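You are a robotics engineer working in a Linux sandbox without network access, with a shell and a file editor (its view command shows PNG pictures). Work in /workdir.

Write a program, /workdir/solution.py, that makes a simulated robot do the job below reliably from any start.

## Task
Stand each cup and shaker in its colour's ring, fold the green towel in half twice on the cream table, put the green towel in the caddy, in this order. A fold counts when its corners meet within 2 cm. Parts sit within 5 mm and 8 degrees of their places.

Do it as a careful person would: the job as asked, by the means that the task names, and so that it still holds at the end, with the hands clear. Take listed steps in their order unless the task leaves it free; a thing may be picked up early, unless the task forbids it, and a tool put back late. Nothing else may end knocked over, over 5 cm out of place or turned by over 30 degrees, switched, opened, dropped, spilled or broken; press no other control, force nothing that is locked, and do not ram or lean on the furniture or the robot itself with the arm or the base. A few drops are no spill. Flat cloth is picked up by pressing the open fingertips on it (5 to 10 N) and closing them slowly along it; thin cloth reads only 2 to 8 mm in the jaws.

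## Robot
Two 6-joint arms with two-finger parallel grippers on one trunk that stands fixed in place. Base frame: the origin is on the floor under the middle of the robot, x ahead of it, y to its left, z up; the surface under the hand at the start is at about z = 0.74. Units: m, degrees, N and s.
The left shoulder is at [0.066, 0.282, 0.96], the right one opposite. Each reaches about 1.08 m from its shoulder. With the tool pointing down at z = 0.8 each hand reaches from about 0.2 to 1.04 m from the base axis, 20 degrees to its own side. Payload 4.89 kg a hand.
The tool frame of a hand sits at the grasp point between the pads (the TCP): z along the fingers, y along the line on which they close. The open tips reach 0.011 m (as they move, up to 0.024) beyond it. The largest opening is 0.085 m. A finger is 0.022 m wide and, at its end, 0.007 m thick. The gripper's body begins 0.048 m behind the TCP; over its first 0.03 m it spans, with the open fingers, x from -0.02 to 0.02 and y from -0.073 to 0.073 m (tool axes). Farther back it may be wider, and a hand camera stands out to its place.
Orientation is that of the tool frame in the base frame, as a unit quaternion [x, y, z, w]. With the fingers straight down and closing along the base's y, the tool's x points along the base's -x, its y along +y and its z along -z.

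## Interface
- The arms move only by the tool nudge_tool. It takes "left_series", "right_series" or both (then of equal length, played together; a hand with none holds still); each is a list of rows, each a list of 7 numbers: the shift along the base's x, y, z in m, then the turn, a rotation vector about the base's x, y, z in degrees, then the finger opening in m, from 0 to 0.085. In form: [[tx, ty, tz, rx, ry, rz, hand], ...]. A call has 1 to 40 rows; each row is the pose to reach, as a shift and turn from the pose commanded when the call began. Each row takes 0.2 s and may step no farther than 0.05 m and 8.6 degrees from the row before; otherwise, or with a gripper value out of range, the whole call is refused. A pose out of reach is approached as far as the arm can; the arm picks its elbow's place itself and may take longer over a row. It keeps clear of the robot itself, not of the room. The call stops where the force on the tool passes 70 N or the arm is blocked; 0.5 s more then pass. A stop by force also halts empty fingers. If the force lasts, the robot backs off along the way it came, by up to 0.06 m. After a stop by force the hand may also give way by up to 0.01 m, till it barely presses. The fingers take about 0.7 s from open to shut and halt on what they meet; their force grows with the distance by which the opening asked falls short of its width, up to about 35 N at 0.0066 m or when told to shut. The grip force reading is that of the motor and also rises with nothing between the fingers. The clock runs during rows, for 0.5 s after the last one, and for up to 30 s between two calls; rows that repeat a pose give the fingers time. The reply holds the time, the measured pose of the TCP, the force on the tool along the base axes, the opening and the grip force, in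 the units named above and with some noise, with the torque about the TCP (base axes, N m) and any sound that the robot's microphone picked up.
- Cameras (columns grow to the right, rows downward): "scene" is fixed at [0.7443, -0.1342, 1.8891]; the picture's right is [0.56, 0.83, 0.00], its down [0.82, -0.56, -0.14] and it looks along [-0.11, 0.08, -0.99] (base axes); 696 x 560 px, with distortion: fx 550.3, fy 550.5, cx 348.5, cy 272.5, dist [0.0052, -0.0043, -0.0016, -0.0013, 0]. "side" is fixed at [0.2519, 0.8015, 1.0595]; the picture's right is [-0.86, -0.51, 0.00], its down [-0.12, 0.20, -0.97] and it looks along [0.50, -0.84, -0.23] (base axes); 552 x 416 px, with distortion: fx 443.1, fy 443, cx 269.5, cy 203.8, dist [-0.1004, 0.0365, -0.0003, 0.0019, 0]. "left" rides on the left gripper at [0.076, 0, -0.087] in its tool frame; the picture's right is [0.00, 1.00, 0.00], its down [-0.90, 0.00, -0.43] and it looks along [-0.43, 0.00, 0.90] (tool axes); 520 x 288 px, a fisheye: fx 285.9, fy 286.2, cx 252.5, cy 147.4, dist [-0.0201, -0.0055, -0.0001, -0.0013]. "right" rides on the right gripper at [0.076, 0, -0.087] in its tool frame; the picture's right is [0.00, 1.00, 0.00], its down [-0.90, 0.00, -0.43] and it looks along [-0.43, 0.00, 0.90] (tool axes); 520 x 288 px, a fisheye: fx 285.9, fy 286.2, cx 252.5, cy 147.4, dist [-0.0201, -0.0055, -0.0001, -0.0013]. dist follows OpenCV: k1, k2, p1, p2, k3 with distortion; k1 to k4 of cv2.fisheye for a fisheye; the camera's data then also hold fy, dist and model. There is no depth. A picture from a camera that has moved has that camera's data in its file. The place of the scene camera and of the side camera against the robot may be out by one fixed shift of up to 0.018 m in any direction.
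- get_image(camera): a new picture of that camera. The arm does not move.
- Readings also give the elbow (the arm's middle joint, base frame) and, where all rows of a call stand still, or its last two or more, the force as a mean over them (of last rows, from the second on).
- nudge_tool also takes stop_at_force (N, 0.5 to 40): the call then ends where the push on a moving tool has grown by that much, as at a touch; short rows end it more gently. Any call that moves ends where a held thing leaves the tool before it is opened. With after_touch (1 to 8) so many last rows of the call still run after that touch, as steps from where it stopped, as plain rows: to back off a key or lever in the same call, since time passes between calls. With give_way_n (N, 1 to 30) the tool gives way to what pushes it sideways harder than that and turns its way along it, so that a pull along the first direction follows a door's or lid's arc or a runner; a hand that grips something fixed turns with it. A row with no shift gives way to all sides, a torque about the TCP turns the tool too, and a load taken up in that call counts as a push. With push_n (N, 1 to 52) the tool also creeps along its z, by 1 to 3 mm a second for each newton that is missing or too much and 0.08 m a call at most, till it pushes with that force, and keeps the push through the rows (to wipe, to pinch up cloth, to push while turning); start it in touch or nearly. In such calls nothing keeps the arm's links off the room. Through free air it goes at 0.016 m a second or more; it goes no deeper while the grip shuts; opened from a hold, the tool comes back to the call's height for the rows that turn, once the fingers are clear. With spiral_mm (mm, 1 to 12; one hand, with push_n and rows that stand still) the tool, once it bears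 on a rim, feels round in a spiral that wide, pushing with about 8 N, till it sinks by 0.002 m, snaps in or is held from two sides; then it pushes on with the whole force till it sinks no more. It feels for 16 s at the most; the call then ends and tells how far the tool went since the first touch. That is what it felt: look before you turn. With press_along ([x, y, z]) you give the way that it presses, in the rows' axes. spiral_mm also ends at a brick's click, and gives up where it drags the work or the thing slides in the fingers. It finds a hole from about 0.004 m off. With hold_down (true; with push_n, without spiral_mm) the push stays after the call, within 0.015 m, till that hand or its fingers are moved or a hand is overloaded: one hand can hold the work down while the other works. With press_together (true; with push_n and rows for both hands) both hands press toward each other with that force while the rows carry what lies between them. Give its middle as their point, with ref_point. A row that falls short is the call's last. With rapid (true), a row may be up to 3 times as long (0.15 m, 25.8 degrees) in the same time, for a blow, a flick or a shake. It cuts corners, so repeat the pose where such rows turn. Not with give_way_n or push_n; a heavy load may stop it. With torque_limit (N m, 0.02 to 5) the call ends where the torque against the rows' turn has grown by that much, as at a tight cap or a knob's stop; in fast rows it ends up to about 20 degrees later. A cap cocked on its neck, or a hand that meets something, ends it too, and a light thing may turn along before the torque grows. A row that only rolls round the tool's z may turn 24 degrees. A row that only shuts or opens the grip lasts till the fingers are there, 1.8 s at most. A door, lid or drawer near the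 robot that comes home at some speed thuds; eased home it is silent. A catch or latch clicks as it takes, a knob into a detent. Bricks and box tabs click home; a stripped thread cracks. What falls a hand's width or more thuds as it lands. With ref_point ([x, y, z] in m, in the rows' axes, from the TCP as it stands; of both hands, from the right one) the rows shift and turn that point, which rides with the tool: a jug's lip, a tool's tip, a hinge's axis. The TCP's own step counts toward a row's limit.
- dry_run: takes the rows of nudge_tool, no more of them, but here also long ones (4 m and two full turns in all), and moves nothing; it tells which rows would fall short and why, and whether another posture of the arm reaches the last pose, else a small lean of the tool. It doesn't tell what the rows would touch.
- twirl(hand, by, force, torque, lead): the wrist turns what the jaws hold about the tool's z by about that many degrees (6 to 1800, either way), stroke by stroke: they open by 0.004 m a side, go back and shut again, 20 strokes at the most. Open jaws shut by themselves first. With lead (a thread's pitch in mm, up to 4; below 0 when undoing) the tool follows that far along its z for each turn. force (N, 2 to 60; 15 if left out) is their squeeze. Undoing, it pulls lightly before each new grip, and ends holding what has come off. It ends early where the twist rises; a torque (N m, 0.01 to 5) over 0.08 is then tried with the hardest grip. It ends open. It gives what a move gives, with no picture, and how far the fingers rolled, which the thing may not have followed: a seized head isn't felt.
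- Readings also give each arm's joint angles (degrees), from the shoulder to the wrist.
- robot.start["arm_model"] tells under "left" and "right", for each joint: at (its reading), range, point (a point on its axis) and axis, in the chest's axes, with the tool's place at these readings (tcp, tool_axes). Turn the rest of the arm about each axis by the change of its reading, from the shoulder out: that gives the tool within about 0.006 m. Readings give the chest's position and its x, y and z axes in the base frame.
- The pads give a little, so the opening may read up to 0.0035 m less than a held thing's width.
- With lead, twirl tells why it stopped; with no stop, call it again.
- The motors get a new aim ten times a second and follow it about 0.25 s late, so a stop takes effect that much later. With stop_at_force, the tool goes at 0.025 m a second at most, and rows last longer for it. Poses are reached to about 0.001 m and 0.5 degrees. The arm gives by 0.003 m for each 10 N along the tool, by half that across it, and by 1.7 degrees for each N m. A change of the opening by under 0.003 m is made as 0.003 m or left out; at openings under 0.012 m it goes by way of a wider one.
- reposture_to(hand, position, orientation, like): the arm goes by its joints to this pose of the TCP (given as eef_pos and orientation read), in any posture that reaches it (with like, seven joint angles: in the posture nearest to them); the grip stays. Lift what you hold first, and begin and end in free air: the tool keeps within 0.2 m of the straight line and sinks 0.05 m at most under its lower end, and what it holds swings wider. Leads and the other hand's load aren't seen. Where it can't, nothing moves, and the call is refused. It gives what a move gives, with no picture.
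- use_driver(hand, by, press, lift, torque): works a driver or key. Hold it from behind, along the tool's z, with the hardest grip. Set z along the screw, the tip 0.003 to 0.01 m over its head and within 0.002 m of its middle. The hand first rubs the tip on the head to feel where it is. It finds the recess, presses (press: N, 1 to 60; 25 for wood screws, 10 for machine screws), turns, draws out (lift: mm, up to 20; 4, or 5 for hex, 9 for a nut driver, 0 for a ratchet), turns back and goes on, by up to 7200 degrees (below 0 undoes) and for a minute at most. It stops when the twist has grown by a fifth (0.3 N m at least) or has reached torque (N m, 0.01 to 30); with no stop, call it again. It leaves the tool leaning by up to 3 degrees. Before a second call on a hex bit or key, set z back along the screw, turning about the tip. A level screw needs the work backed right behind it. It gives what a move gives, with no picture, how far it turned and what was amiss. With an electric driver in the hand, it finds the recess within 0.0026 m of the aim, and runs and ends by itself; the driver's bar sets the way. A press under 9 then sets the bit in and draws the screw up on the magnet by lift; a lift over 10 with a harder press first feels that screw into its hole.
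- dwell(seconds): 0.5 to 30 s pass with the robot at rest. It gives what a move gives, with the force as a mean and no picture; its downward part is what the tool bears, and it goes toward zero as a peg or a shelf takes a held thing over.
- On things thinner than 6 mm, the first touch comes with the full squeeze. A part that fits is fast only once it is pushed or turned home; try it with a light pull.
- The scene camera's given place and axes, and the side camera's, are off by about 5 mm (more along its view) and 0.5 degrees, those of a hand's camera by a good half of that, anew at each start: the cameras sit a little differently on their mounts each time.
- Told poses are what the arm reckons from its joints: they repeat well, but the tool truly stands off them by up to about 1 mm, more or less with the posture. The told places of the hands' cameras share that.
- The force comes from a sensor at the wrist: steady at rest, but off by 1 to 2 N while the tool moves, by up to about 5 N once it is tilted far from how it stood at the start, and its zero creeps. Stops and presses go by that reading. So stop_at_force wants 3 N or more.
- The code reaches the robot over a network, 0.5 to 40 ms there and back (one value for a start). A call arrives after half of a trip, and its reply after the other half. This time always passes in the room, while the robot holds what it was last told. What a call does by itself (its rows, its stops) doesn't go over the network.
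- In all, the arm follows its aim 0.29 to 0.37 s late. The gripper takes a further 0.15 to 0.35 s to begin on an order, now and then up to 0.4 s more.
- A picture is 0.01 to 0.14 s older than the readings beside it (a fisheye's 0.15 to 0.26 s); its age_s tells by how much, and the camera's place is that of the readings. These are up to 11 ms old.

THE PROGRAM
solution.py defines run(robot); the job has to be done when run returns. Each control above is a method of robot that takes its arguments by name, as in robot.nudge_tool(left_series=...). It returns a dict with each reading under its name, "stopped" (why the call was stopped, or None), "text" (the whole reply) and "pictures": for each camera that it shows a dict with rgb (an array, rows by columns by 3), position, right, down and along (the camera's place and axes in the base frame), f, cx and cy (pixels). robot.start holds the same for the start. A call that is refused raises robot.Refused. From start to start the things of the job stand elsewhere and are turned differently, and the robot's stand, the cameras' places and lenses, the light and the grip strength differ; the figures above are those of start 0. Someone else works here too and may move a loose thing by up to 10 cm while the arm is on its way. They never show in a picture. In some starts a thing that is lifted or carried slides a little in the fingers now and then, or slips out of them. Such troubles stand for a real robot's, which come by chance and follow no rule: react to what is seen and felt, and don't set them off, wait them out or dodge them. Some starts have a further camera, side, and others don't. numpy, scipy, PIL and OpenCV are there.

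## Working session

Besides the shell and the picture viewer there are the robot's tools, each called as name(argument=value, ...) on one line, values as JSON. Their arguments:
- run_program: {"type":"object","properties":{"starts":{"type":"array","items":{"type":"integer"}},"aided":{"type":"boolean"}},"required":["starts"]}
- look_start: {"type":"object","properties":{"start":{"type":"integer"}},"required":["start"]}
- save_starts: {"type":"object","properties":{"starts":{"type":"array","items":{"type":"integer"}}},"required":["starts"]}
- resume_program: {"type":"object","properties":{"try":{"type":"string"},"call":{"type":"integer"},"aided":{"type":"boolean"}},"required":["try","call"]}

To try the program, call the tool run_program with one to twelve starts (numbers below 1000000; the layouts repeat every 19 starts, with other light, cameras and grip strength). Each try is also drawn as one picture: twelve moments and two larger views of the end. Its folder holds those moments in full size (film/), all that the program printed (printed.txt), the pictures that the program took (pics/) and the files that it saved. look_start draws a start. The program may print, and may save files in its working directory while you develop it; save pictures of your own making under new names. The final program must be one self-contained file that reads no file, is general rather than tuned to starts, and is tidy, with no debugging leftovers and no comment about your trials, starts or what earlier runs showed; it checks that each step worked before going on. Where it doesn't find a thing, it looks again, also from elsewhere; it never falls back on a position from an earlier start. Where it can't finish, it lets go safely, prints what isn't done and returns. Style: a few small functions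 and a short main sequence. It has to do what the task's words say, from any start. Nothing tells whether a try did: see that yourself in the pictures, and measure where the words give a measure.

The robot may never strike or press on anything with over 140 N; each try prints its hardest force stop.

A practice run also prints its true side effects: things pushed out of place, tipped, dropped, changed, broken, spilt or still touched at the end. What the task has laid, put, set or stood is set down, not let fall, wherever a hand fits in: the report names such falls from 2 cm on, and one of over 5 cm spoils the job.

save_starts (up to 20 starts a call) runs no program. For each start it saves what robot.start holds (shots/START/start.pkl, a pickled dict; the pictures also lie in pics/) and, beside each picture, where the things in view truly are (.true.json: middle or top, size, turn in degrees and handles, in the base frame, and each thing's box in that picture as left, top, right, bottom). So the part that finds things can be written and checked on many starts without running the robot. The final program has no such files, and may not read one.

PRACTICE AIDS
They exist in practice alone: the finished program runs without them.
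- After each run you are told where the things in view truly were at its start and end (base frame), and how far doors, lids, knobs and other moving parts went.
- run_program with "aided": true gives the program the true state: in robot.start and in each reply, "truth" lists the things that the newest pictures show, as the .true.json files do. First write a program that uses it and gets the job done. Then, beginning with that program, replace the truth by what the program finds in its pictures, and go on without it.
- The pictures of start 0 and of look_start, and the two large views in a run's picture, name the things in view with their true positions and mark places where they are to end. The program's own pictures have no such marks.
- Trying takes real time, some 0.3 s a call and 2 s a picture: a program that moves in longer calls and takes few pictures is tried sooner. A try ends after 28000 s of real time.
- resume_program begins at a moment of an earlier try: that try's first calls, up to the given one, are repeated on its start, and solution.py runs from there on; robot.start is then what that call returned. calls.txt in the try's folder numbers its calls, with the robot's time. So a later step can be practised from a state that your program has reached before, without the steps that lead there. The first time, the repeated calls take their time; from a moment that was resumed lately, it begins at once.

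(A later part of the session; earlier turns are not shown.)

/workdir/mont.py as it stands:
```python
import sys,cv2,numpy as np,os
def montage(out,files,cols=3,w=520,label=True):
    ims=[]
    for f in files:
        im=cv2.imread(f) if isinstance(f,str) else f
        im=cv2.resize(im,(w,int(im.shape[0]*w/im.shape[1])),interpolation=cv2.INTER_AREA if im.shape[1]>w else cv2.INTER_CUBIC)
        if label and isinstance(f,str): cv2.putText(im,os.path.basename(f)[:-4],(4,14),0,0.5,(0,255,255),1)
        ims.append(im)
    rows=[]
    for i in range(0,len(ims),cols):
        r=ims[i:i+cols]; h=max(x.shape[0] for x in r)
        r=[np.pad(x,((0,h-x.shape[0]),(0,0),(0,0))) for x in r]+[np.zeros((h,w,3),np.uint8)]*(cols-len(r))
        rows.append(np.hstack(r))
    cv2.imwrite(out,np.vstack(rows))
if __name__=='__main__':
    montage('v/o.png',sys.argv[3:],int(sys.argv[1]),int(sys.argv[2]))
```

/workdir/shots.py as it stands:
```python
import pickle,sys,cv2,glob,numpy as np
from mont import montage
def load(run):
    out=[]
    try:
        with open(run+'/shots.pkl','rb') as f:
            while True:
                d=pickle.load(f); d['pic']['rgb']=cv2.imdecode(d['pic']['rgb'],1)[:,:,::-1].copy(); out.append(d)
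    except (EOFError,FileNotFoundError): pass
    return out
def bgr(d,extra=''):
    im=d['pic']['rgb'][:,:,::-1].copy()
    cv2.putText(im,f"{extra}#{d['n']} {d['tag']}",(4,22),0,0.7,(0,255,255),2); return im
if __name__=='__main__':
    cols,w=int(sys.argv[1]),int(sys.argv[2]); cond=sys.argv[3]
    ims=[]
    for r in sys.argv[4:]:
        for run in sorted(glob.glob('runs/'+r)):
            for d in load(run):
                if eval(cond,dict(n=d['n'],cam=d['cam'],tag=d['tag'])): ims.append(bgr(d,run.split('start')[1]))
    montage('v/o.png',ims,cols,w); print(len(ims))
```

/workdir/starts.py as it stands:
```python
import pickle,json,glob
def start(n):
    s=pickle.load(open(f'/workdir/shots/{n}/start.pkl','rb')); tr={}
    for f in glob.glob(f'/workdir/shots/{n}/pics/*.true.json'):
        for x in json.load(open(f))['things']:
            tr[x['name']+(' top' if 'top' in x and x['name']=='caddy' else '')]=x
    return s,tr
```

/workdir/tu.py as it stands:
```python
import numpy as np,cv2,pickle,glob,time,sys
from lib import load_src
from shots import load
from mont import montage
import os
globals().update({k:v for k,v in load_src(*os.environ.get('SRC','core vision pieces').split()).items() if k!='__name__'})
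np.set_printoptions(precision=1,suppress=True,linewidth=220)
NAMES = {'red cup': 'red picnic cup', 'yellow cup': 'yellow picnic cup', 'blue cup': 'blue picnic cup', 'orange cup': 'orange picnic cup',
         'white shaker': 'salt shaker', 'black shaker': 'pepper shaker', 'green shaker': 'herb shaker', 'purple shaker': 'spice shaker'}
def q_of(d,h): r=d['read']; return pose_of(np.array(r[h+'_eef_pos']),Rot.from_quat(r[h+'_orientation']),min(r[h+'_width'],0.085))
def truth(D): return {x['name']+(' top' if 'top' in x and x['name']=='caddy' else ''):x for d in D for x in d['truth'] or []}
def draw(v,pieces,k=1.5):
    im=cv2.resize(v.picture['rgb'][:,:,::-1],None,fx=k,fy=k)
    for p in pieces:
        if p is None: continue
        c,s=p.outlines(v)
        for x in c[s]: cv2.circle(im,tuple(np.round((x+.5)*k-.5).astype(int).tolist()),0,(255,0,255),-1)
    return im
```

View /workdir/v/o.png

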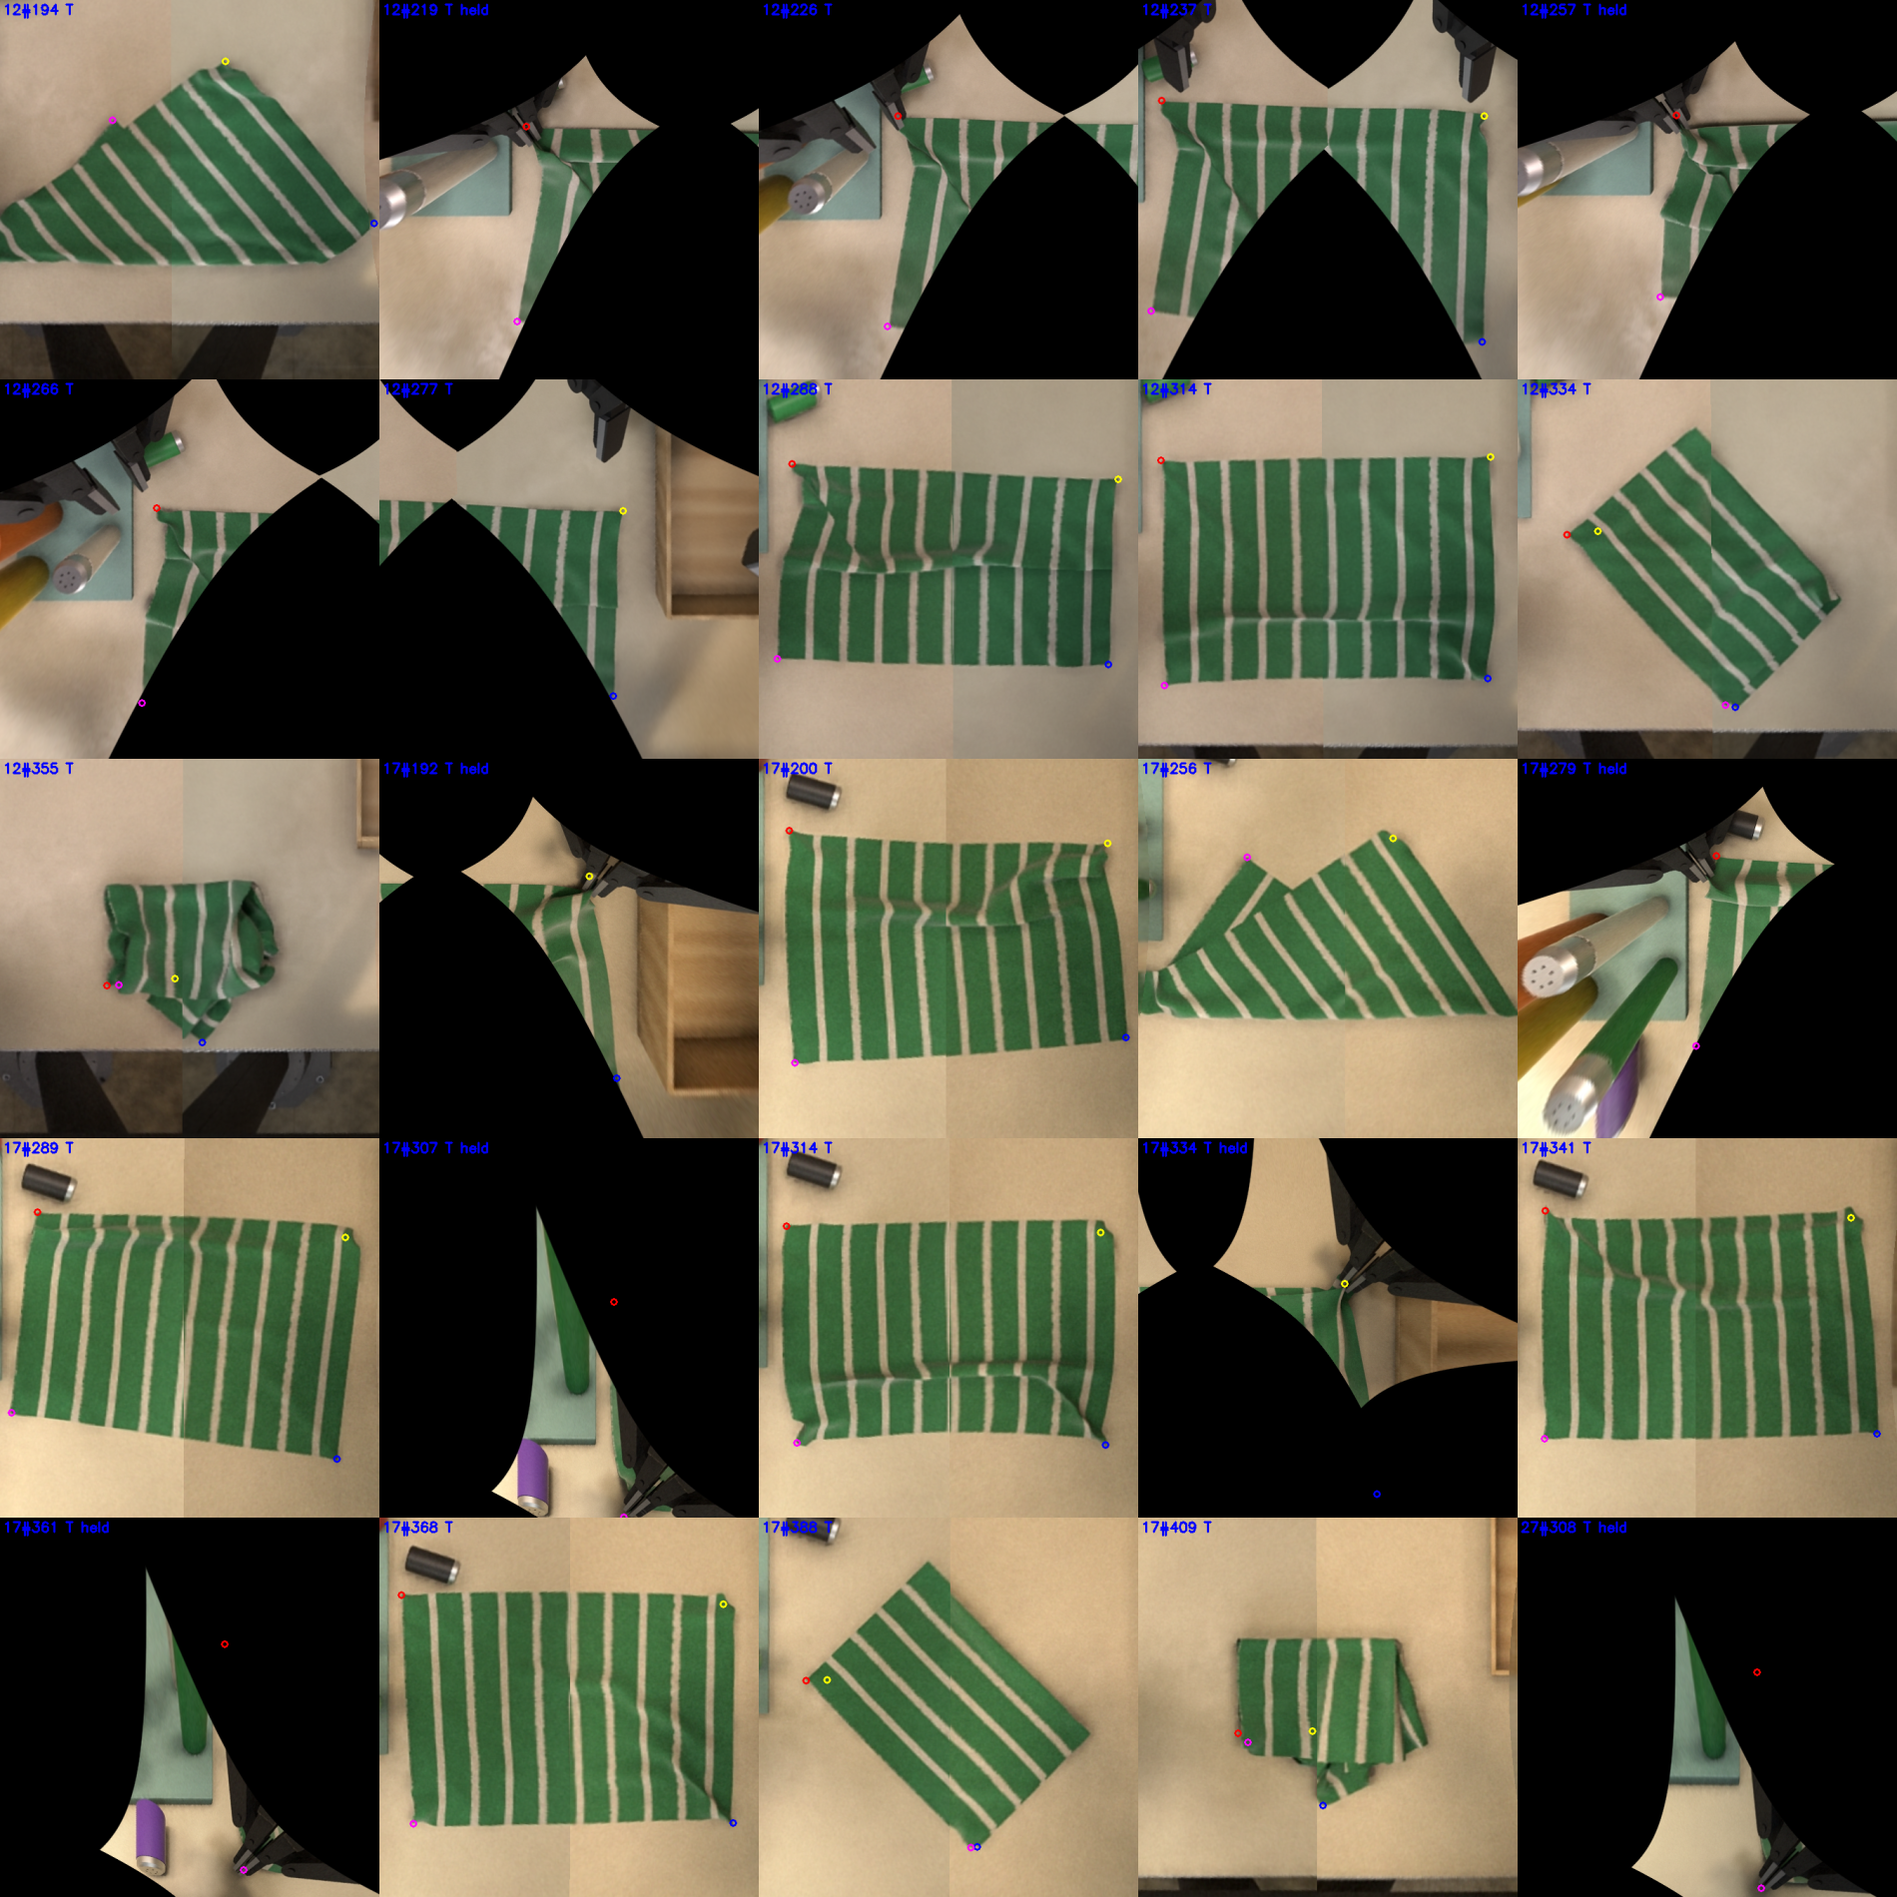

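```bash
cd /workdir; cat src/exp6.py | cut -c1-230; grep -n -i "halv\|middle" src/exp[1-9].py src/p[1245].py | cut -c1-200 | head -20; for r in runs/01[23]*; do echo "--- $r"; grep -vE '^(#|==|=>)' $r/log.txt | cut -c1-170 | head -7; done | head -120; grep -n "def halving_points" -A22 src/cloth_old.py
```

```text
trace('pinch', 'find_towel', 'look_at_towel', 'pinch_a_tip', 'take_tail', 'stretch', 'lay', 'take_ear', 'spread', 'release')
VAR = [dict(order=1, w=0.06, lean=45, press=0.002), dict(order=2, w=0.06, lean=45, press=0.002), dict(order=1, w=0.08, lean=45, press=0.003),
       dict(order=1, w=0.045, lean=25, press=0.002)][START % 4]
def corners(room, xy=None):
    c = np.array(room.robot.truth['green towel']['centre']) if xy is None else xy
    try: look_at_towel(room, c)
    except Mishap: pass
    return np.array(room.robot.truth['green towel']['own_corners'])[:, :2]
def drape(room, a, b, depth, layers, end):
    u = unit(a - b); u = u * np.sign(u[0] + 0.3 * u[1]); b0 = bearing(u); span = norm(a - b) - 0.04; m = (a + b) / 2
    yaws = (0, 0) if b0 < 45 else (-180, 0)
    p = pair(m, b0, span, 0, yaws)
    pinch(room, {h: (p[h][:2], p[h][5]) for h in HANDS}, layers, VAR['w'], VAR['press']); log('WIDTHS', room.width('left'), room.width('right'))
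    lay(room, span, depth, end, yaws, VAR['lean']); room.look('scene')
    release(room, HANDS)
def run(robot):
    room = Room(Spy(robot)); tr = room.robot.truth; T = room.table; log(VAR)
    for k in range(3):
        try:
            TAG[0] = 'T'; spread(room)
            tag('T flat'); c = corners(room, (T[0] - 0.14, middle_lane(room)))
            if tr['green towel']['lies_open'] < 0.85: continue
            tag('T fold1')
            if VAR['order'] == 1: drape(room, (c[0] + c[1]) / 2, (c[2] + c[3]) / 2, 0.24, 1, T[0] - 0.25)
            else: drape(room, (c[0] + c[3]) / 2, (c[2] + c[1]) / 2, 0.16, 1, T[0] - 0.25)
            c = corners(room, (T[0] - 0.14, middle_lane(room)))
            log('FOLD1', *((c[0] - c[1], c[3] - c[2]) if VAR['order'] == 1 else (c[0] - c[3], c[1] - c[2])))
            tag('T fold2'); mid = c.mean(0)
            back = across(unit(c[0] + c[1] - c[2] - c[3] if VAR['order'] == 1 else c[0] + c[3] - c[1] - c[2])); back *= -np.sign(back[0])
            if VAR['order'] == 1: drape(room, mid, mid + 0.236 * back, 0.16, 2, T[0] - 0.22)
            else:
                room.go('left', rest_pose('left', T)); pinch(room, {'right': (mid + 0.09 * back, bearing(-back))}, 2, VAR['w'], VAR['press']); log('WIDTHS', room.width('right'))
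                q = room.at['right']; y = middle_lane(room); e = T[0] - 0.25
                carry(room, {'right': raised(q, 0.2)}, *[{'right': pose((x, y), z, 90, 0, (-l, 0))} for x, z, l in ((e + 0.36, 1.02, 0), (e + 0.24, 0.97, 0), (e + 0.07, 0.82, 45), (e, 0.775, 45))], step=0.035)
                release(room, ['right'])
            c = corners(room, (T[0] - 0.14, middle_lane(room))); log('FOLD2', c - c.mean(0)); print('folded'); return
        except Mishap as e:
            log('MISHAP', e)
            if len(holding(room)) == 2: release(room, ['right'])
            for h in HANDS:
                if h not in holding(room): room.go(h, opened(over(room.at[h]), 0.06))
src/exp6.py:21:            tag('T flat'); c = corners(room, (T[0] - 0.14, middle_lane(room)))
src/exp6.py:26:            c = corners(room, (T[0] - 0.14, middle_lane(room)))
src/exp6.py:33:                q = room.at['right']; y = middle_lane(room); e = T[0] - 0.25
src/exp6.py:36:            c = corners(room, (T[0] - 0.14, middle_lane(room))); log('FOLD2', c - c.mean(0)); print('folded'); return
--- runs/012_start1
{'order': 2, 'w': 0.06, 'lean': 45, 'press': 0.002}
WIDTHS 0.0029 0.0029
FOLD1 [0.0, -0.027] [-0.061, -0.022]
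WIDTHS 0.0112
FOLD2 [[-0.0278, 0.0107], [0.0132, 0.0007], [0.0312, -0.0003], [-0.0168, -0.0113]]
--- runs/012_start11
{'order': 1, 'w': 0.045, 'lean': 25, 'press': 0.002}
!! lay Mishap the towel slipped
!! spread Mishap the towel slipped
MISHAP the towel slipped
--- runs/012_start12
{'order': 1, 'w': 0.06, 'lean': 45, 'press': 0.002}
--- runs/012_start13
{'order': 2, 'w': 0.06, 'lean': 45, 'press': 0.002}
!! look_at_towel Mishap the towel is not in view
!! take_tail Mishap the towel is not in view
!! spread Mishap the towel is not in view
MISHAP the towel is not in view
!! look_at_towel Mishap the towel is not in view
!! take_tail Mishap the towel is not in view
--- runs/012_start2
{'order': 1, 'w': 0.08, 'lean': 45, 'press': 0.003}
--- runs/012_start6
{'order': 1, 'w': 0.08, 'lean': 45, 'press': 0.003}
--- runs/012_start7
{'order': 1, 'w': 0.045, 'lean': 25, 'press': 0.002}
!! lay Mishap the towel slipped
!! spread Mishap the towel slipped
MISHAP the towel slipped
--- runs/012_start8
{'order': 1, 'w': 0.06, 'lean': 45, 'press': 0.002}
--- runs/013_start1
STATE area 0.23 edge 0.00 off [223.0, 174.0, 219.0, 147.0]
STATE area 0.56 edge 1.02 off [124.0, 204.0, 364.0, 61.0]
STATE area 0.89 edge 1.12 off [49.0, 18.0, 28.0, 38.0]
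STATE area 1.02 edge 1.13 off [4.0, 9.0, 16.0, 20.0]
STATE area 0.98 edge 1.13 off [10.0, 15.0, 7.0, 8.0]
STATE area 0.84 edge 1.05 off [50.0, 51.0, 41.0, 68.0]
STATE area 0.82 edge 1.14 off [54.0, 32.0, 31.0, 46.0]
--- runs/013_start12
STATE area 0.25 edge 0.00 off [235.0, 172.0, 213.0, 136.0]
STATE area 0.57 edge 1.01 off [124.0, 204.0, 366.0, 61.0]
STATE area 0.88 edge 1.14 off [59.0, 18.0, 28.0, 47.0]
STATE area 1.00 edge 1.13 off [16.0, 16.0, 17.0, 45.0]
STATE area 0.97 edge 1.08 off [10.0, 29.0, 2.0, 20.0]
STATE area 0.99 edge 1.14 off [9.0, 8.0, 21.0, 32.0]
STATE area 0.84 edge 1.08 off [46.0, 58.0, 43.0, 56.0]
--- runs/013_start15
STATE area 0.26 edge 0.00 off [252.0, 166.0, 223.0, 163.0]
STATE area 0.56 edge 0.99 off [314.0, 76.0, 124.0, 133.0]
STATE area 0.73 edge 0.97 off [43.0, 45.0, 50.0, 34.0]
STATE area 0.69 edge 0.98 off [59.0, 71.0, 65.0, 62.0]
STATE area 0.79 edge 1.10 off [27.0, 36.0, 39.0, 41.0]
STATE area 1.00 edge 1.11 off [16.0, 14.0, 9.0, 10.0]
STATE area 0.91 edge 1.08 off [18.0, 9.0, 25.0, 30.0]
--- runs/013_start2
STATE area 0.24 edge 0.00 off [247.0, 173.0, 232.0, 169.0]
STATE area 0.56 edge 1.05 off [120.0, 202.0, 344.0, 51.0]
!! pinch Mishap the towel was not caught
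MISHAP the towel was not caught
STATE area 0.56 edge 1.06 off [120.0, 202.0, 344.0, 51.0]
!! pinch Mishap the towel was not caught
MISHAP the towel was not caught
--- runs/013_start6
STATE area 0.23 edge 0.00 off [239.0, 180.0, 231.0, 161.0]
STATE area 0.59 edge 1.04 off [122.0, 198.0, 353.0, 57.0]
!! pinch Mishap the towel was not caught
MISHAP the towel was not caught
STATE area 0.54 edge 0.94 off [190.0, 133.0, 51.0, 356.0]
STATE area 0.84 edge 1.15 off [75.0, 23.0, 27.0, 63.0]
STATE area 0.85 edge 1.04 off [71.0, 21.0, 17.0, 84.0]
--- runs/013_start7
STATE area 0.25 edge 0.00 off [248.0, 176.0, 232.0, 155.0]
STATE area 0.33 edge 0.75 off [184.0, 141.0, 209.0, 132.0]
STATE area 0.53 edge 0.76 off [110.0, 224.0, 264.0, 66.0]
STATE area 0.51 edge 0.89 off [235.0, 78.0, 101.0, 213.0]
STATE area 0.50 edge 0.94 off [229.0, 59.0, 114.0, 187.0]
STATE area 0.75 edge 1.06 off [45.0, 107.0, 88.0, 69.0]
!! pinch Mishap the towel was not caught
--- runs/013_start8
STATE area 0.24 edge 0.00 off [239.0, 173.0, 214.0, 145.0]
STATE area 0.66 edge 0.84 off [82.0, 155.0, 259.0, 41.0]
STATE area 0.62 edge 0.96 off [72.0, 176.0, 263.0, 33.0]
STATE area 0.37 edge 0.83 off [195.0, 180.0, 147.0, 52.0]
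STATE area 1.01 edge 1.14 off [8.0, 7.0, 10.0, 13.0]
STATE area 0.84 edge 1.13 off [56.0, 43.0, 38.0, 44.0]
STATE area 1.01 edge 1.12 off [5.0, 7.0, 6.0, 8.0]
--- runs/013_start9
STATE area 0.25 edge 0.00 off [236.0, 171.0, 226.0, 144.0]
STATE area 0.57 edge 1.07 off [126.0, 201.0, 350.0, 37.0]
STATE area 0.84 edge 0.98 off [77.0, 31.0, 19.0, 79.0]
STATE area 0.83 edge 1.11 off [84.0, 30.0, 28.0, 73.0]
STATE area 0.82 edge 1.05 off [74.0, 25.0, 27.0, 63.0]
STATE area 1.01 edge 1.11 off [13.0, 24.0, 4.0, 11.0]
STATE area 0.86 edge 1.09 off [41.0, 54.0, 37.0, 67.0]
101:    def halving_points(self, inset, striped):
102-        """The two points, that far inside its long sides, between which it folds in half."""
103-        corners = self.corners()
104-        ends = (corners[[0, 2]] + corners[[1, 3]]) / 2
105-        inward = unit(ends[1] - ends[0])
106-        ends += np.outer((inset, -inset), inward)
107-        if not striped:
108-            return ends
109-        offsets = self.rim - ends.mean(axis=0)
110-        middle_rim = (offsets @ across(inward))[abs(offsets @ inward) < 0.07]
111-        middle = ends.mean(axis=0) + across(inward) * np.mean([np.median(middle_rim[side * middle_rim > 0]) for side in (1, -1)])
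112-        beside = middle - self.stripe_near(middle, inward)
113-        return np.array([self.stripe_near(ends[0], inward), self.stripe_near(ends[1], -inward)]) + beside
```

```bash
cd /workdir; HALF=0.29 python3 tw.py 6 330 "tag=='T look'" '025_*'; grep -E '^(STATE|NOTE|VAR|RES)' runs/025_start9/log.txt | cut -c1-170
```

```text
33
NOTE tail left 0.7639 0.4438 [0.538, -0.008]
NOTE span 0.51
NOTE ear right 34.81908 0.7725 [-0.042, -0.022] [0.648, -0.08]
NOTE ear2 0.7744 0.2782 [0.66, -0.056]
NOTE span 0.2838
STATE 0 area 0.97 [2, 0, 2, 2] [-27, -8, -10, 8] true [-23.0, -4.0, -5.0, 6.0] z [0, 0, 1, 9]
VAR A3 (3, 0) [6, 9, 0]
RES A3 0.772 0.02 l k 3 w 3 calls 6 dirt [6, 9, 0] held [1, 6, 25] land [24, 11, 2] F -0.4 tail [-11, -3] moved [1, 0]
RES A3 0.772 0.02 r k 0 w 2 calls 6 dirt [6, 9, 0] held [1, 5, 6] land [14, 6, 2] F -0.4 tail [-13, -5] moved [0, 0]
VAR D1 (2, 1) [2, 2, 0]
RES D1 0.785 0.045 l k 2 w 3 calls 7 dirt [2, 2, 0] held [16, 14, 43] land [22, 11, 22] F -0.7 tail [3, 7] moved [0, 0]
RES D1 0.785 0.045 r k 1 w 3 calls 7 dirt [2, 2, 0] held [3, 2, 29] land [17, -6, 14] F -0.7 tail [4, 1] moved [0, 0]
VAR C (3, 0) [6, 3, 0]
RES C 0.785 0.02 l k 3 w 2 calls 6 dirt [6, 3, 0] held [19, 10, 6] land [18, 13, 2] F -0.7 tail [-19, 0] moved [0, 0]
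RES C 0.785 0.02 r k 0 w 2 calls 6 dirt [6, 3, 0] held [5, 7, 35] land [33, -5, 17] F -0.7 tail [-14, -5] moved [0, 0]
VAR D2 (2, 1) [5, 5, 5]
RES D2 0.785 0.045 l k 2 w 3 calls 7 dirt [5, 5, 5] held [15, 14, 25] land [18, 16, 15] F -0.5 tail [-15, 25] moved [-1, 0]
RES D2 0.785 0.045 r k 1 w 3 calls 7 dirt [5, 5, 5] held [13, 13, 39] land [19, 30, 7] F -0.5 tail [-34, 22] moved [0, 1]
VAR D2 (3, 0) [3, 6, 11]
RES D2 0.785 0.045 l k 3 w 2 calls 6 dirt [3, 6, 11] held [22, 15, 29] land [0, 35, 2] F -0.8 tail [-9, -2] moved [0, 0]
RES D2 0.785 0.045 r k 0 w 3 calls 6 dirt [3, 6, 11] held [18, 19, 46] land [33, 11, 24] F -0.8 tail [1, -9] moved [0, 0]
VAR full B (np.float64(0.0105), np.float64(0.0205))
NOTE lower [-43.0467, -24.0904] 0.8687 [-45.8751, -21.1644] 0.6025
NOTE true [3, -28] [38, -27]
STATE 1 area 1.00 [2, 1, 4, 7] [0, -5, 10, -7] true [16, 36, 332, 287, 296, 323] z [6, 5, 6, 0]
```

View /workdir/v/o.png

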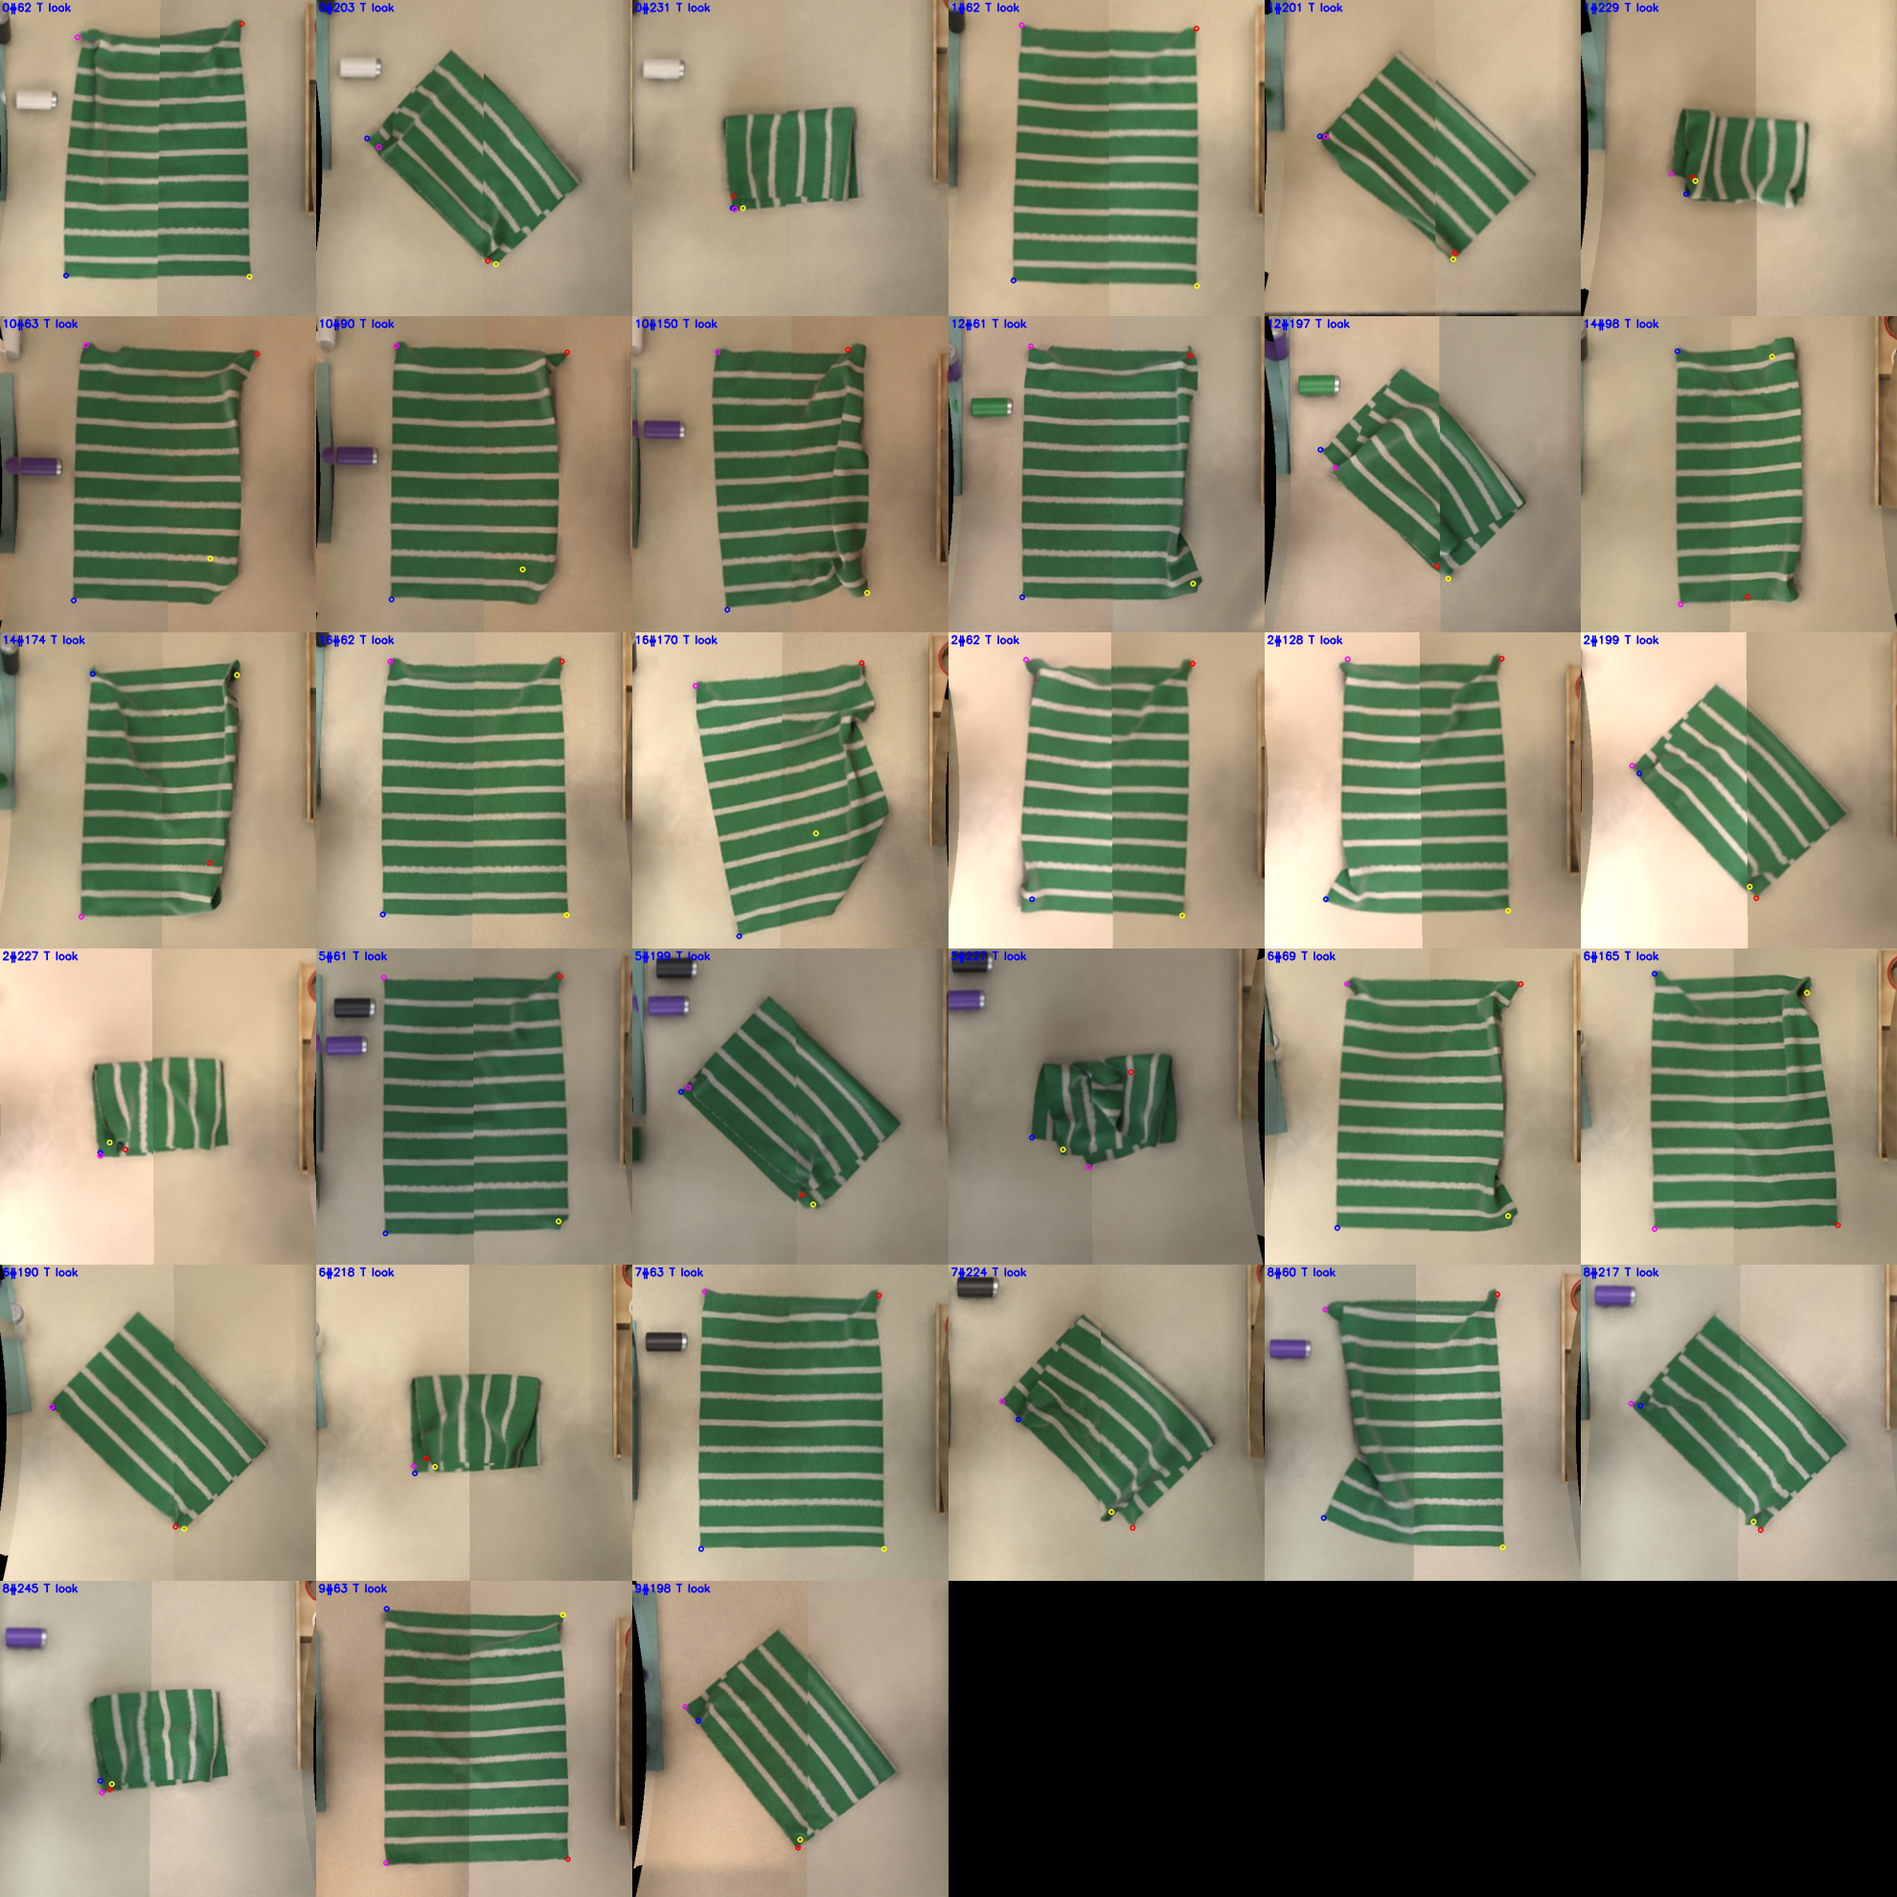

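```bash
cd /workdir; cat src/p4.py src/p5.py | cut -c1-220; grep -v '^==' runs/021_start18/log.txt | cut -c1-230 | head -42; grep -n "def lay(" -A22 src/towel_old.py;  grep -n "FOLD 1" -B24 runs/015_start17/log.txt | grep nudge | cut -c1-200 | head -9
```

```text
RUN = int(os.path.basename(os.getcwd()).split('_')[0])
trace('lay')
_turn = turn_abreast
def turn_abreast(room, goal, span):
    _turn(room, goal, span); t = TAG[0]; tag('T hang'); room.pictures('scene', *HANDS); c = tc3(room); TAG[0] = t
    log('HANG', np.round(1e3 * (c - (room.at['left'][:3] + room.at['right'][:3]) / 2)))
def run(robot):
    room = resumed(robot, '015_start18')
    spot = np.array([0.57, -0.03])
    FOLD[0].update(opening=(0.085, 0.06)[RUN % 2]); FOLD[1].update(opening=(0.085, 0.07)[RUN % 2])
    for k in (0, 1):
        tag('T look'); o = look_at_towel(room, spot); c = tc(room)
        log('STATE', k, *[np.round(x * 1e3) for x in o.flaws(*SIZES[k])], 'pairs', pairs(c))
        spot = fold(room, o, k)
    tag('T look'); o = look_at_towel(room, spot); c = tc(room)
    log('STATE', 2, *[np.round(x * 1e3) for x in o.flaws(*SIZES[2])], np.round(1e3 * (c - c.mean(0))))
    stow(room, o); tag('T end'); look_around(room, room.caddy.world(COMPARTMENT), 0.28, [0]); c = tc(room); log('STOW', np.round(1e3 * (c - c.mean(0))))
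def run(robot):
    room = resumed(robot, '022_start4'); spot = np.array([0.63, -0.11])
    o = state(room, spot, 0)
    pinch(room, edge_pinches(room, o, 150)); spot = fold(room, 0)
    o = state(room, spot, 1); report(room)
    classic(room, o); o = state(room, o.centre + 0.08 * heading(225), 2); report(room)
#1 nudge t=188.1 real=2   | l [0.5707, 0.1402, 1.06] F[0.6, -0.2, -0.4] w0.0847 | r [0.5702, -0.1999, 1.0603] F[-0.1, -0.2, 0.1] w0.0851
#2 dwell t=189.1 real=2 {'seconds': 0.5}  | l [0.5708, 0.1403, 1.0599] F[0.6, -0.2, -0.4] w0.0847 | r [0.5703, -0.1999, 1.0603] F[-0.1, -0.3, 0.3] w0.0851
#3 pic left T look [[0.728, 0.205, 0.756], [0.748, -0.265, 0.741], [0.413, -0.275, 0.741], [0.403, 0.2, 0.741]] 1.0
#4 pic right T look [[0.728, 0.205, 0.756], [0.748, -0.265, 0.741], [0.413, -0.275, 0.741], [0.403, 0.2, 0.741]] 1.0
STATE 0 [3.0, 2.0, 1.0, 9.0] [4.0, 1.0, -2.0, 6.0] pairs [-20.0, 470.0, -10.0, 475.0]
#5 nudge t=193.6 real=9   | l [0.7204, -0.0293, 0.8992] F[-0.9, 0.8, 0.3] w0.0598 | r [0.4291, -0.0382, 0.8988] F[-0.3, -0.6, 0.5] w0.0605
#6 nudge t=195.2 real=11   | l [0.7209, -0.0292, 0.7992] F[-0.1, 0.1, -0.2] w0.0598 | r [0.4294, -0.0377, 0.7987] F[-0.2, -0.2, 0.6] w0.0605
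#7 nudge t=197.8 real=15 {'stop_at_force': 5} stopped in row 8 (right hand): the force on the tool changed by as much as was asked; the  | l [0.7208, -0.0293, 0.7611] F[-0.2, 0.8, 0.8] w0.0598 | r [0.4294, -0.0377, 0.7605] F[-0.2,
#8 nudge t=198.6 real=19   | l [0.7209, -0.0294, 0.7607] F[-0.9, 1.2, 4.2] w0.0598 | r [0.4294, -0.0376, 0.7601] F[-1.2, -1.0, 7.3] w0.0609
#9 nudge t=199.4 real=23   | l [0.7208, -0.0293, 0.7607] F[0.1, 0.0, 5.2] w0.0605 | r [0.4294, -0.0376, 0.7601] F[-1.3, -0.8, 7.6] w0.0609
#10 nudge t=207.2 real=51   | l [0.7206, -0.0298, 0.766] F[-0.3, -0.7, 4.5] w0.0032 | r [0.43, -0.038, 0.7667] F[0.6, -2.0, 9.2] w0.0063
#11 nudge t=208.6 real=55   | l [0.7206, -0.0295, 0.7776] F[-0.2, -0.6, -0.1] w0.0028 | r [0.4297, -0.038, 0.7782] F[-0.2, 0.1, 0.0] w0.0024
NOTE caught 0 0.0028 0.0024
#12 nudge t=209.8 real=61   | l [0.7207, -0.0293, 0.9001] F[-0.4, 0.0, -1.4] w0.0028 | r [0.4289, -0.0383, 0.8996] F[0.1, 0.5, -0.1] w0.0024
#13 nudge t=213.7 real=73   | l [0.7963, 0.0798, 1.0007] F[-0.5, 0.7, -0.5] w0.0028 | r [0.797, -0.2111, 0.9995] F[-0.5, 0.0, -0.2] w0.0024
#14 dwell t=214.8 real=75 {'seconds': 0.5}  | l [0.7963, 0.0798, 1.0005] F[-0.4, 0.6, -0.4] w0.0028 | r [0.7969, -0.2113, 0.9996] F[-0.5, 0.0, 0.1] w0.0024
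#15 pic scene T hang [[0.77, 0.105, 0.767], [0.8, 0.087, 0.755], [0.788, -0.243, 0.768], [0.758, -0.211, 0.742]] 0.1
#16 pic left T hang [[0.771, 0.106, 0.766], [0.8, 0.087, 0.755], [0.79, -0.243, 0.768], [0.758, -0.211, 0.742]] 0.1
#17 pic right T hang [[0.772, 0.106, 0.766], [0.8, 0.087, 0.755], [0.792, -0.243, 0.768], [0.758, -0.211, 0.742]] 0.1
HANG [[-25.0, 172.0, -234.0], [3.0, 153.0, -245.0], [-5.0, -177.0, -232.0], [-39.0, -145.0, -258.0]]
#18 nudge t=216.3 real=83   | l [0.7963, 0.0798, 1.0005] F[-0.4, 0.4, -0.5] w0.0028 | r [0.7969, -0.2113, 0.9996] F[-0.5, -0.6, -0.2] w0.0024
#19 nudge t=220.5 real=104   | l [0.4919, 0.0797, 0.7746] F[0.3, 0.8, 2.8] w0.0028 | r [0.4916, -0.2124, 0.7761] F[1.8, -0.4, 1.3] w0.0024
#20 nudge t=221.7 real=108   | l [0.4918, 0.0798, 0.7746] F[0.0, 0.9, 2.8] w0.0199 | r [0.4915, -0.2122, 0.7753] F[2.2, -0.2, 1.2] w0.0203
#21 nudge t=224.1 real=113   | l [0.4569, 0.0796, 0.9048] F[-0.6, -0.4, -0.6] w0.0199 | r [0.4566, -0.2124, 0.9055] F[0.1, 0.0, 0.0] w0.0203
=> fold [0.59, -0.066]
#22 nudge t=230.5 real=119   | l [0.5718, 0.1007, 1.038] F[-1.0, 0.3, -0.5] w0.0759 | r [0.5721, -0.2325, 1.0385] F[-0.4, 0.1, -0.2] w0.0773
#23 nudge t=231.9 real=122   | l [0.5906, 0.104, 1.0593] F[-0.8, 0.3, -0.1] w0.0833 | r [0.5906, -0.2365, 1.0597] F[-0.8, -0.3, 0.1] w0.0851
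#24 dwell t=232.9 real=123 {'seconds': 0.5}  | l [0.5905, 0.104, 1.0593] F[-0.4, 0.4, 0.1] w0.0833 | r [0.5906, -0.2363, 1.0598] F[-0.7, -0.3, 0.1] w0.0851
#25 pic left T look [[0.717, 0.112, 0.741], [0.729, 0.087, 0.741], [0.711, -0.247, 0.741], [0.696, -0.184, 0.741]] 0.53
#26 pic right T look [[0.717, 0.112, 0.741], [0.729, 0.087, 0.741], [0.711, -0.247, 0.741], [0.696, -0.184, 0.741]] 0.53
STATE 1 [5.0, 2.0, 31.0, 9.0] [8.0, 12.0, 36.0, -13.0] pairs [-12.0, 25.0, -15.0, 63.0]
#27 nudge t=237.7 real=131   | l [0.6951, -0.0644, 0.901] F[-0.2, 0.3, 0.9] w0.0700 | r [0.5328, -0.0673, 0.897] F[0.2, 0.0, 0.2] w0.0703
#28 nudge t=239.3 real=133   | l [0.6987, -0.0685, 0.7961] F[-0.3, 0.5, -0.1] w0.0700 | r [0.5345, -0.0686, 0.7966] F[0.3, -0.1, 0.6] w0.0703
#29 nudge t=242.1 real=139 {'stop_at_force': 5} stopped in row 9 (left hand): the force on the tool changed by as much as was asked; the c | l [0.699, -0.0686, 0.759] F[-0.1, 0.1, 1.9] w0.0703 | r [0.5334, -0.0684, 0.7588] F[-0.2,
#30 nudge t=242.9 real=142   | l [0.699, -0.0687, 0.7587] F[-0.4, 0.4, 4.0] w0.0703 | r [0.5334, -0.0682, 0.758] F[-0.7, -0.2, 4.2] w0.0703
#31 nudge t=243.7 real=146   | l [0.6991, -0.0687, 0.7585] F[-0.8, 0.8, 6.1] w0.0703 | r [0.5335, -0.068, 0.7577] F[-1.4, -0.6, 7.6] w0.0707
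#32 nudge t=250.2 real=176   | l [0.6994, -0.0686, 0.7667] F[-1.2, 0.0, 6.3] w0.0115 | r [0.5338, -0.0693, 0.7657] F[0.7, -1.6, 7.0] w0.0035
#33 nudge t=251.0 real=181   | l [0.699, -0.0683, 0.7783] F[-0.3, 0.2, -0.7] w0.0115 | r [0.5337, -0.0691, 0.7778] F[-0.1, 0.1, -0.2] w0.0035
NOTE caught 1 0.0115 0.0035
#34 nudge t=252.7 real=188   | l [0.699, -0.0682, 0.8232] F[-0.2, 0.6, -0.6] w0.0115 | r [0.5343, -0.0694, 0.8231] F[0.0, 0.0, -0.2] w0.0035
#35 nudge t=256.5 real=206   | l [0.3548, 0.0167, 0.9225] F[0.6, 0.2, 0.0] w0.0115 | r [0.3557, -0.1481, 0.9232] F[0.2, 0.1, -0.2] w0.0035
#36 dwell t=257.5 real=212 {'seconds': 0.5}  | l [0.355, 0.0167, 0.9227] F[-0.3, -0.3, -0.5] w0.0115 | r [0.3556, -0.148, 0.9233] F[-0.2, 0.3, 0.0] w0.0035
122:def lay(room, depth, centre, way, lean=0.0, stroke=0.0):
123-    """Hangs the towel between the hands, shakes it, trails it that way onto the table about that centre and lets go."""
124-    def stage(back, z, lean=0.0):
125-        return pair(room, centre + (depth / 2 - back) * heading(way), z, way, lean=lean)
126-
127-    top = TABLE_Z + depth + 0.07
128-    carry(room, {h: raised(room.at[h], max(top - 0.06 - room.at[h][2], 0)) for h in HANDS}, stage(depth + 0.06, top))
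129-    if stroke:
130-        shake(room, way, stroke)
131-    carry(room, stage(depth - 0.02, top - 0.08), stage(0.07, 0.82, lean), stage(0, 0.775, lean), step=0.035)
132-    release(room, HANDS)
133-
134-
135-# ---------------------------------------------------------------- spreading the towel
136-
137-def work_spot(room):
138-    return np.array([max(room.table[0] - 0.15, 0.48), room.table[1] + 0.045])
139-
140-
141-def free_place(room, depth, width, ways, wish=None):
142-    """Where, and which of these ways, to lay a rectangle of cloth so that it is clear of the other things."""
143-    wish = work_spot(room) if wish is None else wish
144-    centres = Grid(wish, 0.12, 0.01).xy.reshape(-1, 2)
471-#389 nudge t=678.4 real=2296   | l [0.4364, 0.0294, 0.903] F[0.9, 0.4, -0.7] w0.0351 | r [0.5577, -0.0948, 0.9031] F[-0.6, 0.2, -0.6] w0.0348
472-#390 nudge t=679.8 real=2298   | l [0.4356, 0.0283, 0.8093] F[1.3, -0.2, 0.3] w0.0351 | r [0.5571, -0.0956, 0.8083] F[-0.4, 0.3, -0.3] w0.0348
473-#391 nudge t=682.7 real=2303 {'stop_at_force': 5} stopped in row 10 (left hand): the force on the tool changed by as much as was asked; the  | l [0.4361, 0.0287, 0.7657] F[0.9, 0.6, 1.5] w0.0351 |
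474-#392 nudge t=683.5 real=2306   | l [0.4361, 0.0287, 0.7654] F[0.8, 0.6, 4.5] w0.0351 | r [0.5586, -0.0958, 0.7652] F[-0.5, 0.1, 3.7] w0.0348
475-#393 nudge t=684.4 real=2309   | l [0.4361, 0.0287, 0.7653] F[0.4, 0.6, 5.4] w0.0351 | r [0.5587, -0.0958, 0.7651] F[-0.9, 0.1, 4.3] w0.0348
476-#394 nudge t=685.2 real=2312   | l [0.4361, 0.0287, 0.7652] F[0.0, 0.9, 7.5] w0.0351 | r [0.5586, -0.0958, 0.7651] F[-0.8, -0.1, 4.4] w0.0348
477-#395 nudge t=693.5 real=2355   | l [0.4367, 0.0283, 0.7665] F[1.7, -1.1, 7.0] w0.0019 | r [0.5587, -0.0954, 0.7662] F[-1.2, -0.1, 4.5] w0.0067
478-#396 nudge t=694.9 real=2361   | l [0.4364, 0.0289, 0.7786] F[1.4, -0.6, -0.8] w0.0019 | r [0.5586, -0.0961, 0.7787] F[-0.3, 0.6, -1.1] w0.0032
479-#397 nudge t=696.2 real=2368   | l [0.4364, 0.0286, 0.9041] F[1.3, -0.8, -1.4] w0.0019 | r [0.5582, -0.0961, 0.9041] F[-0.4, 0.7, -0.8] w0.0032
```

```bash
cd /workdir; python3 shots.py 4 480 "cam!='scene'" '018_start18' '021_start18'
```

```text
31
```

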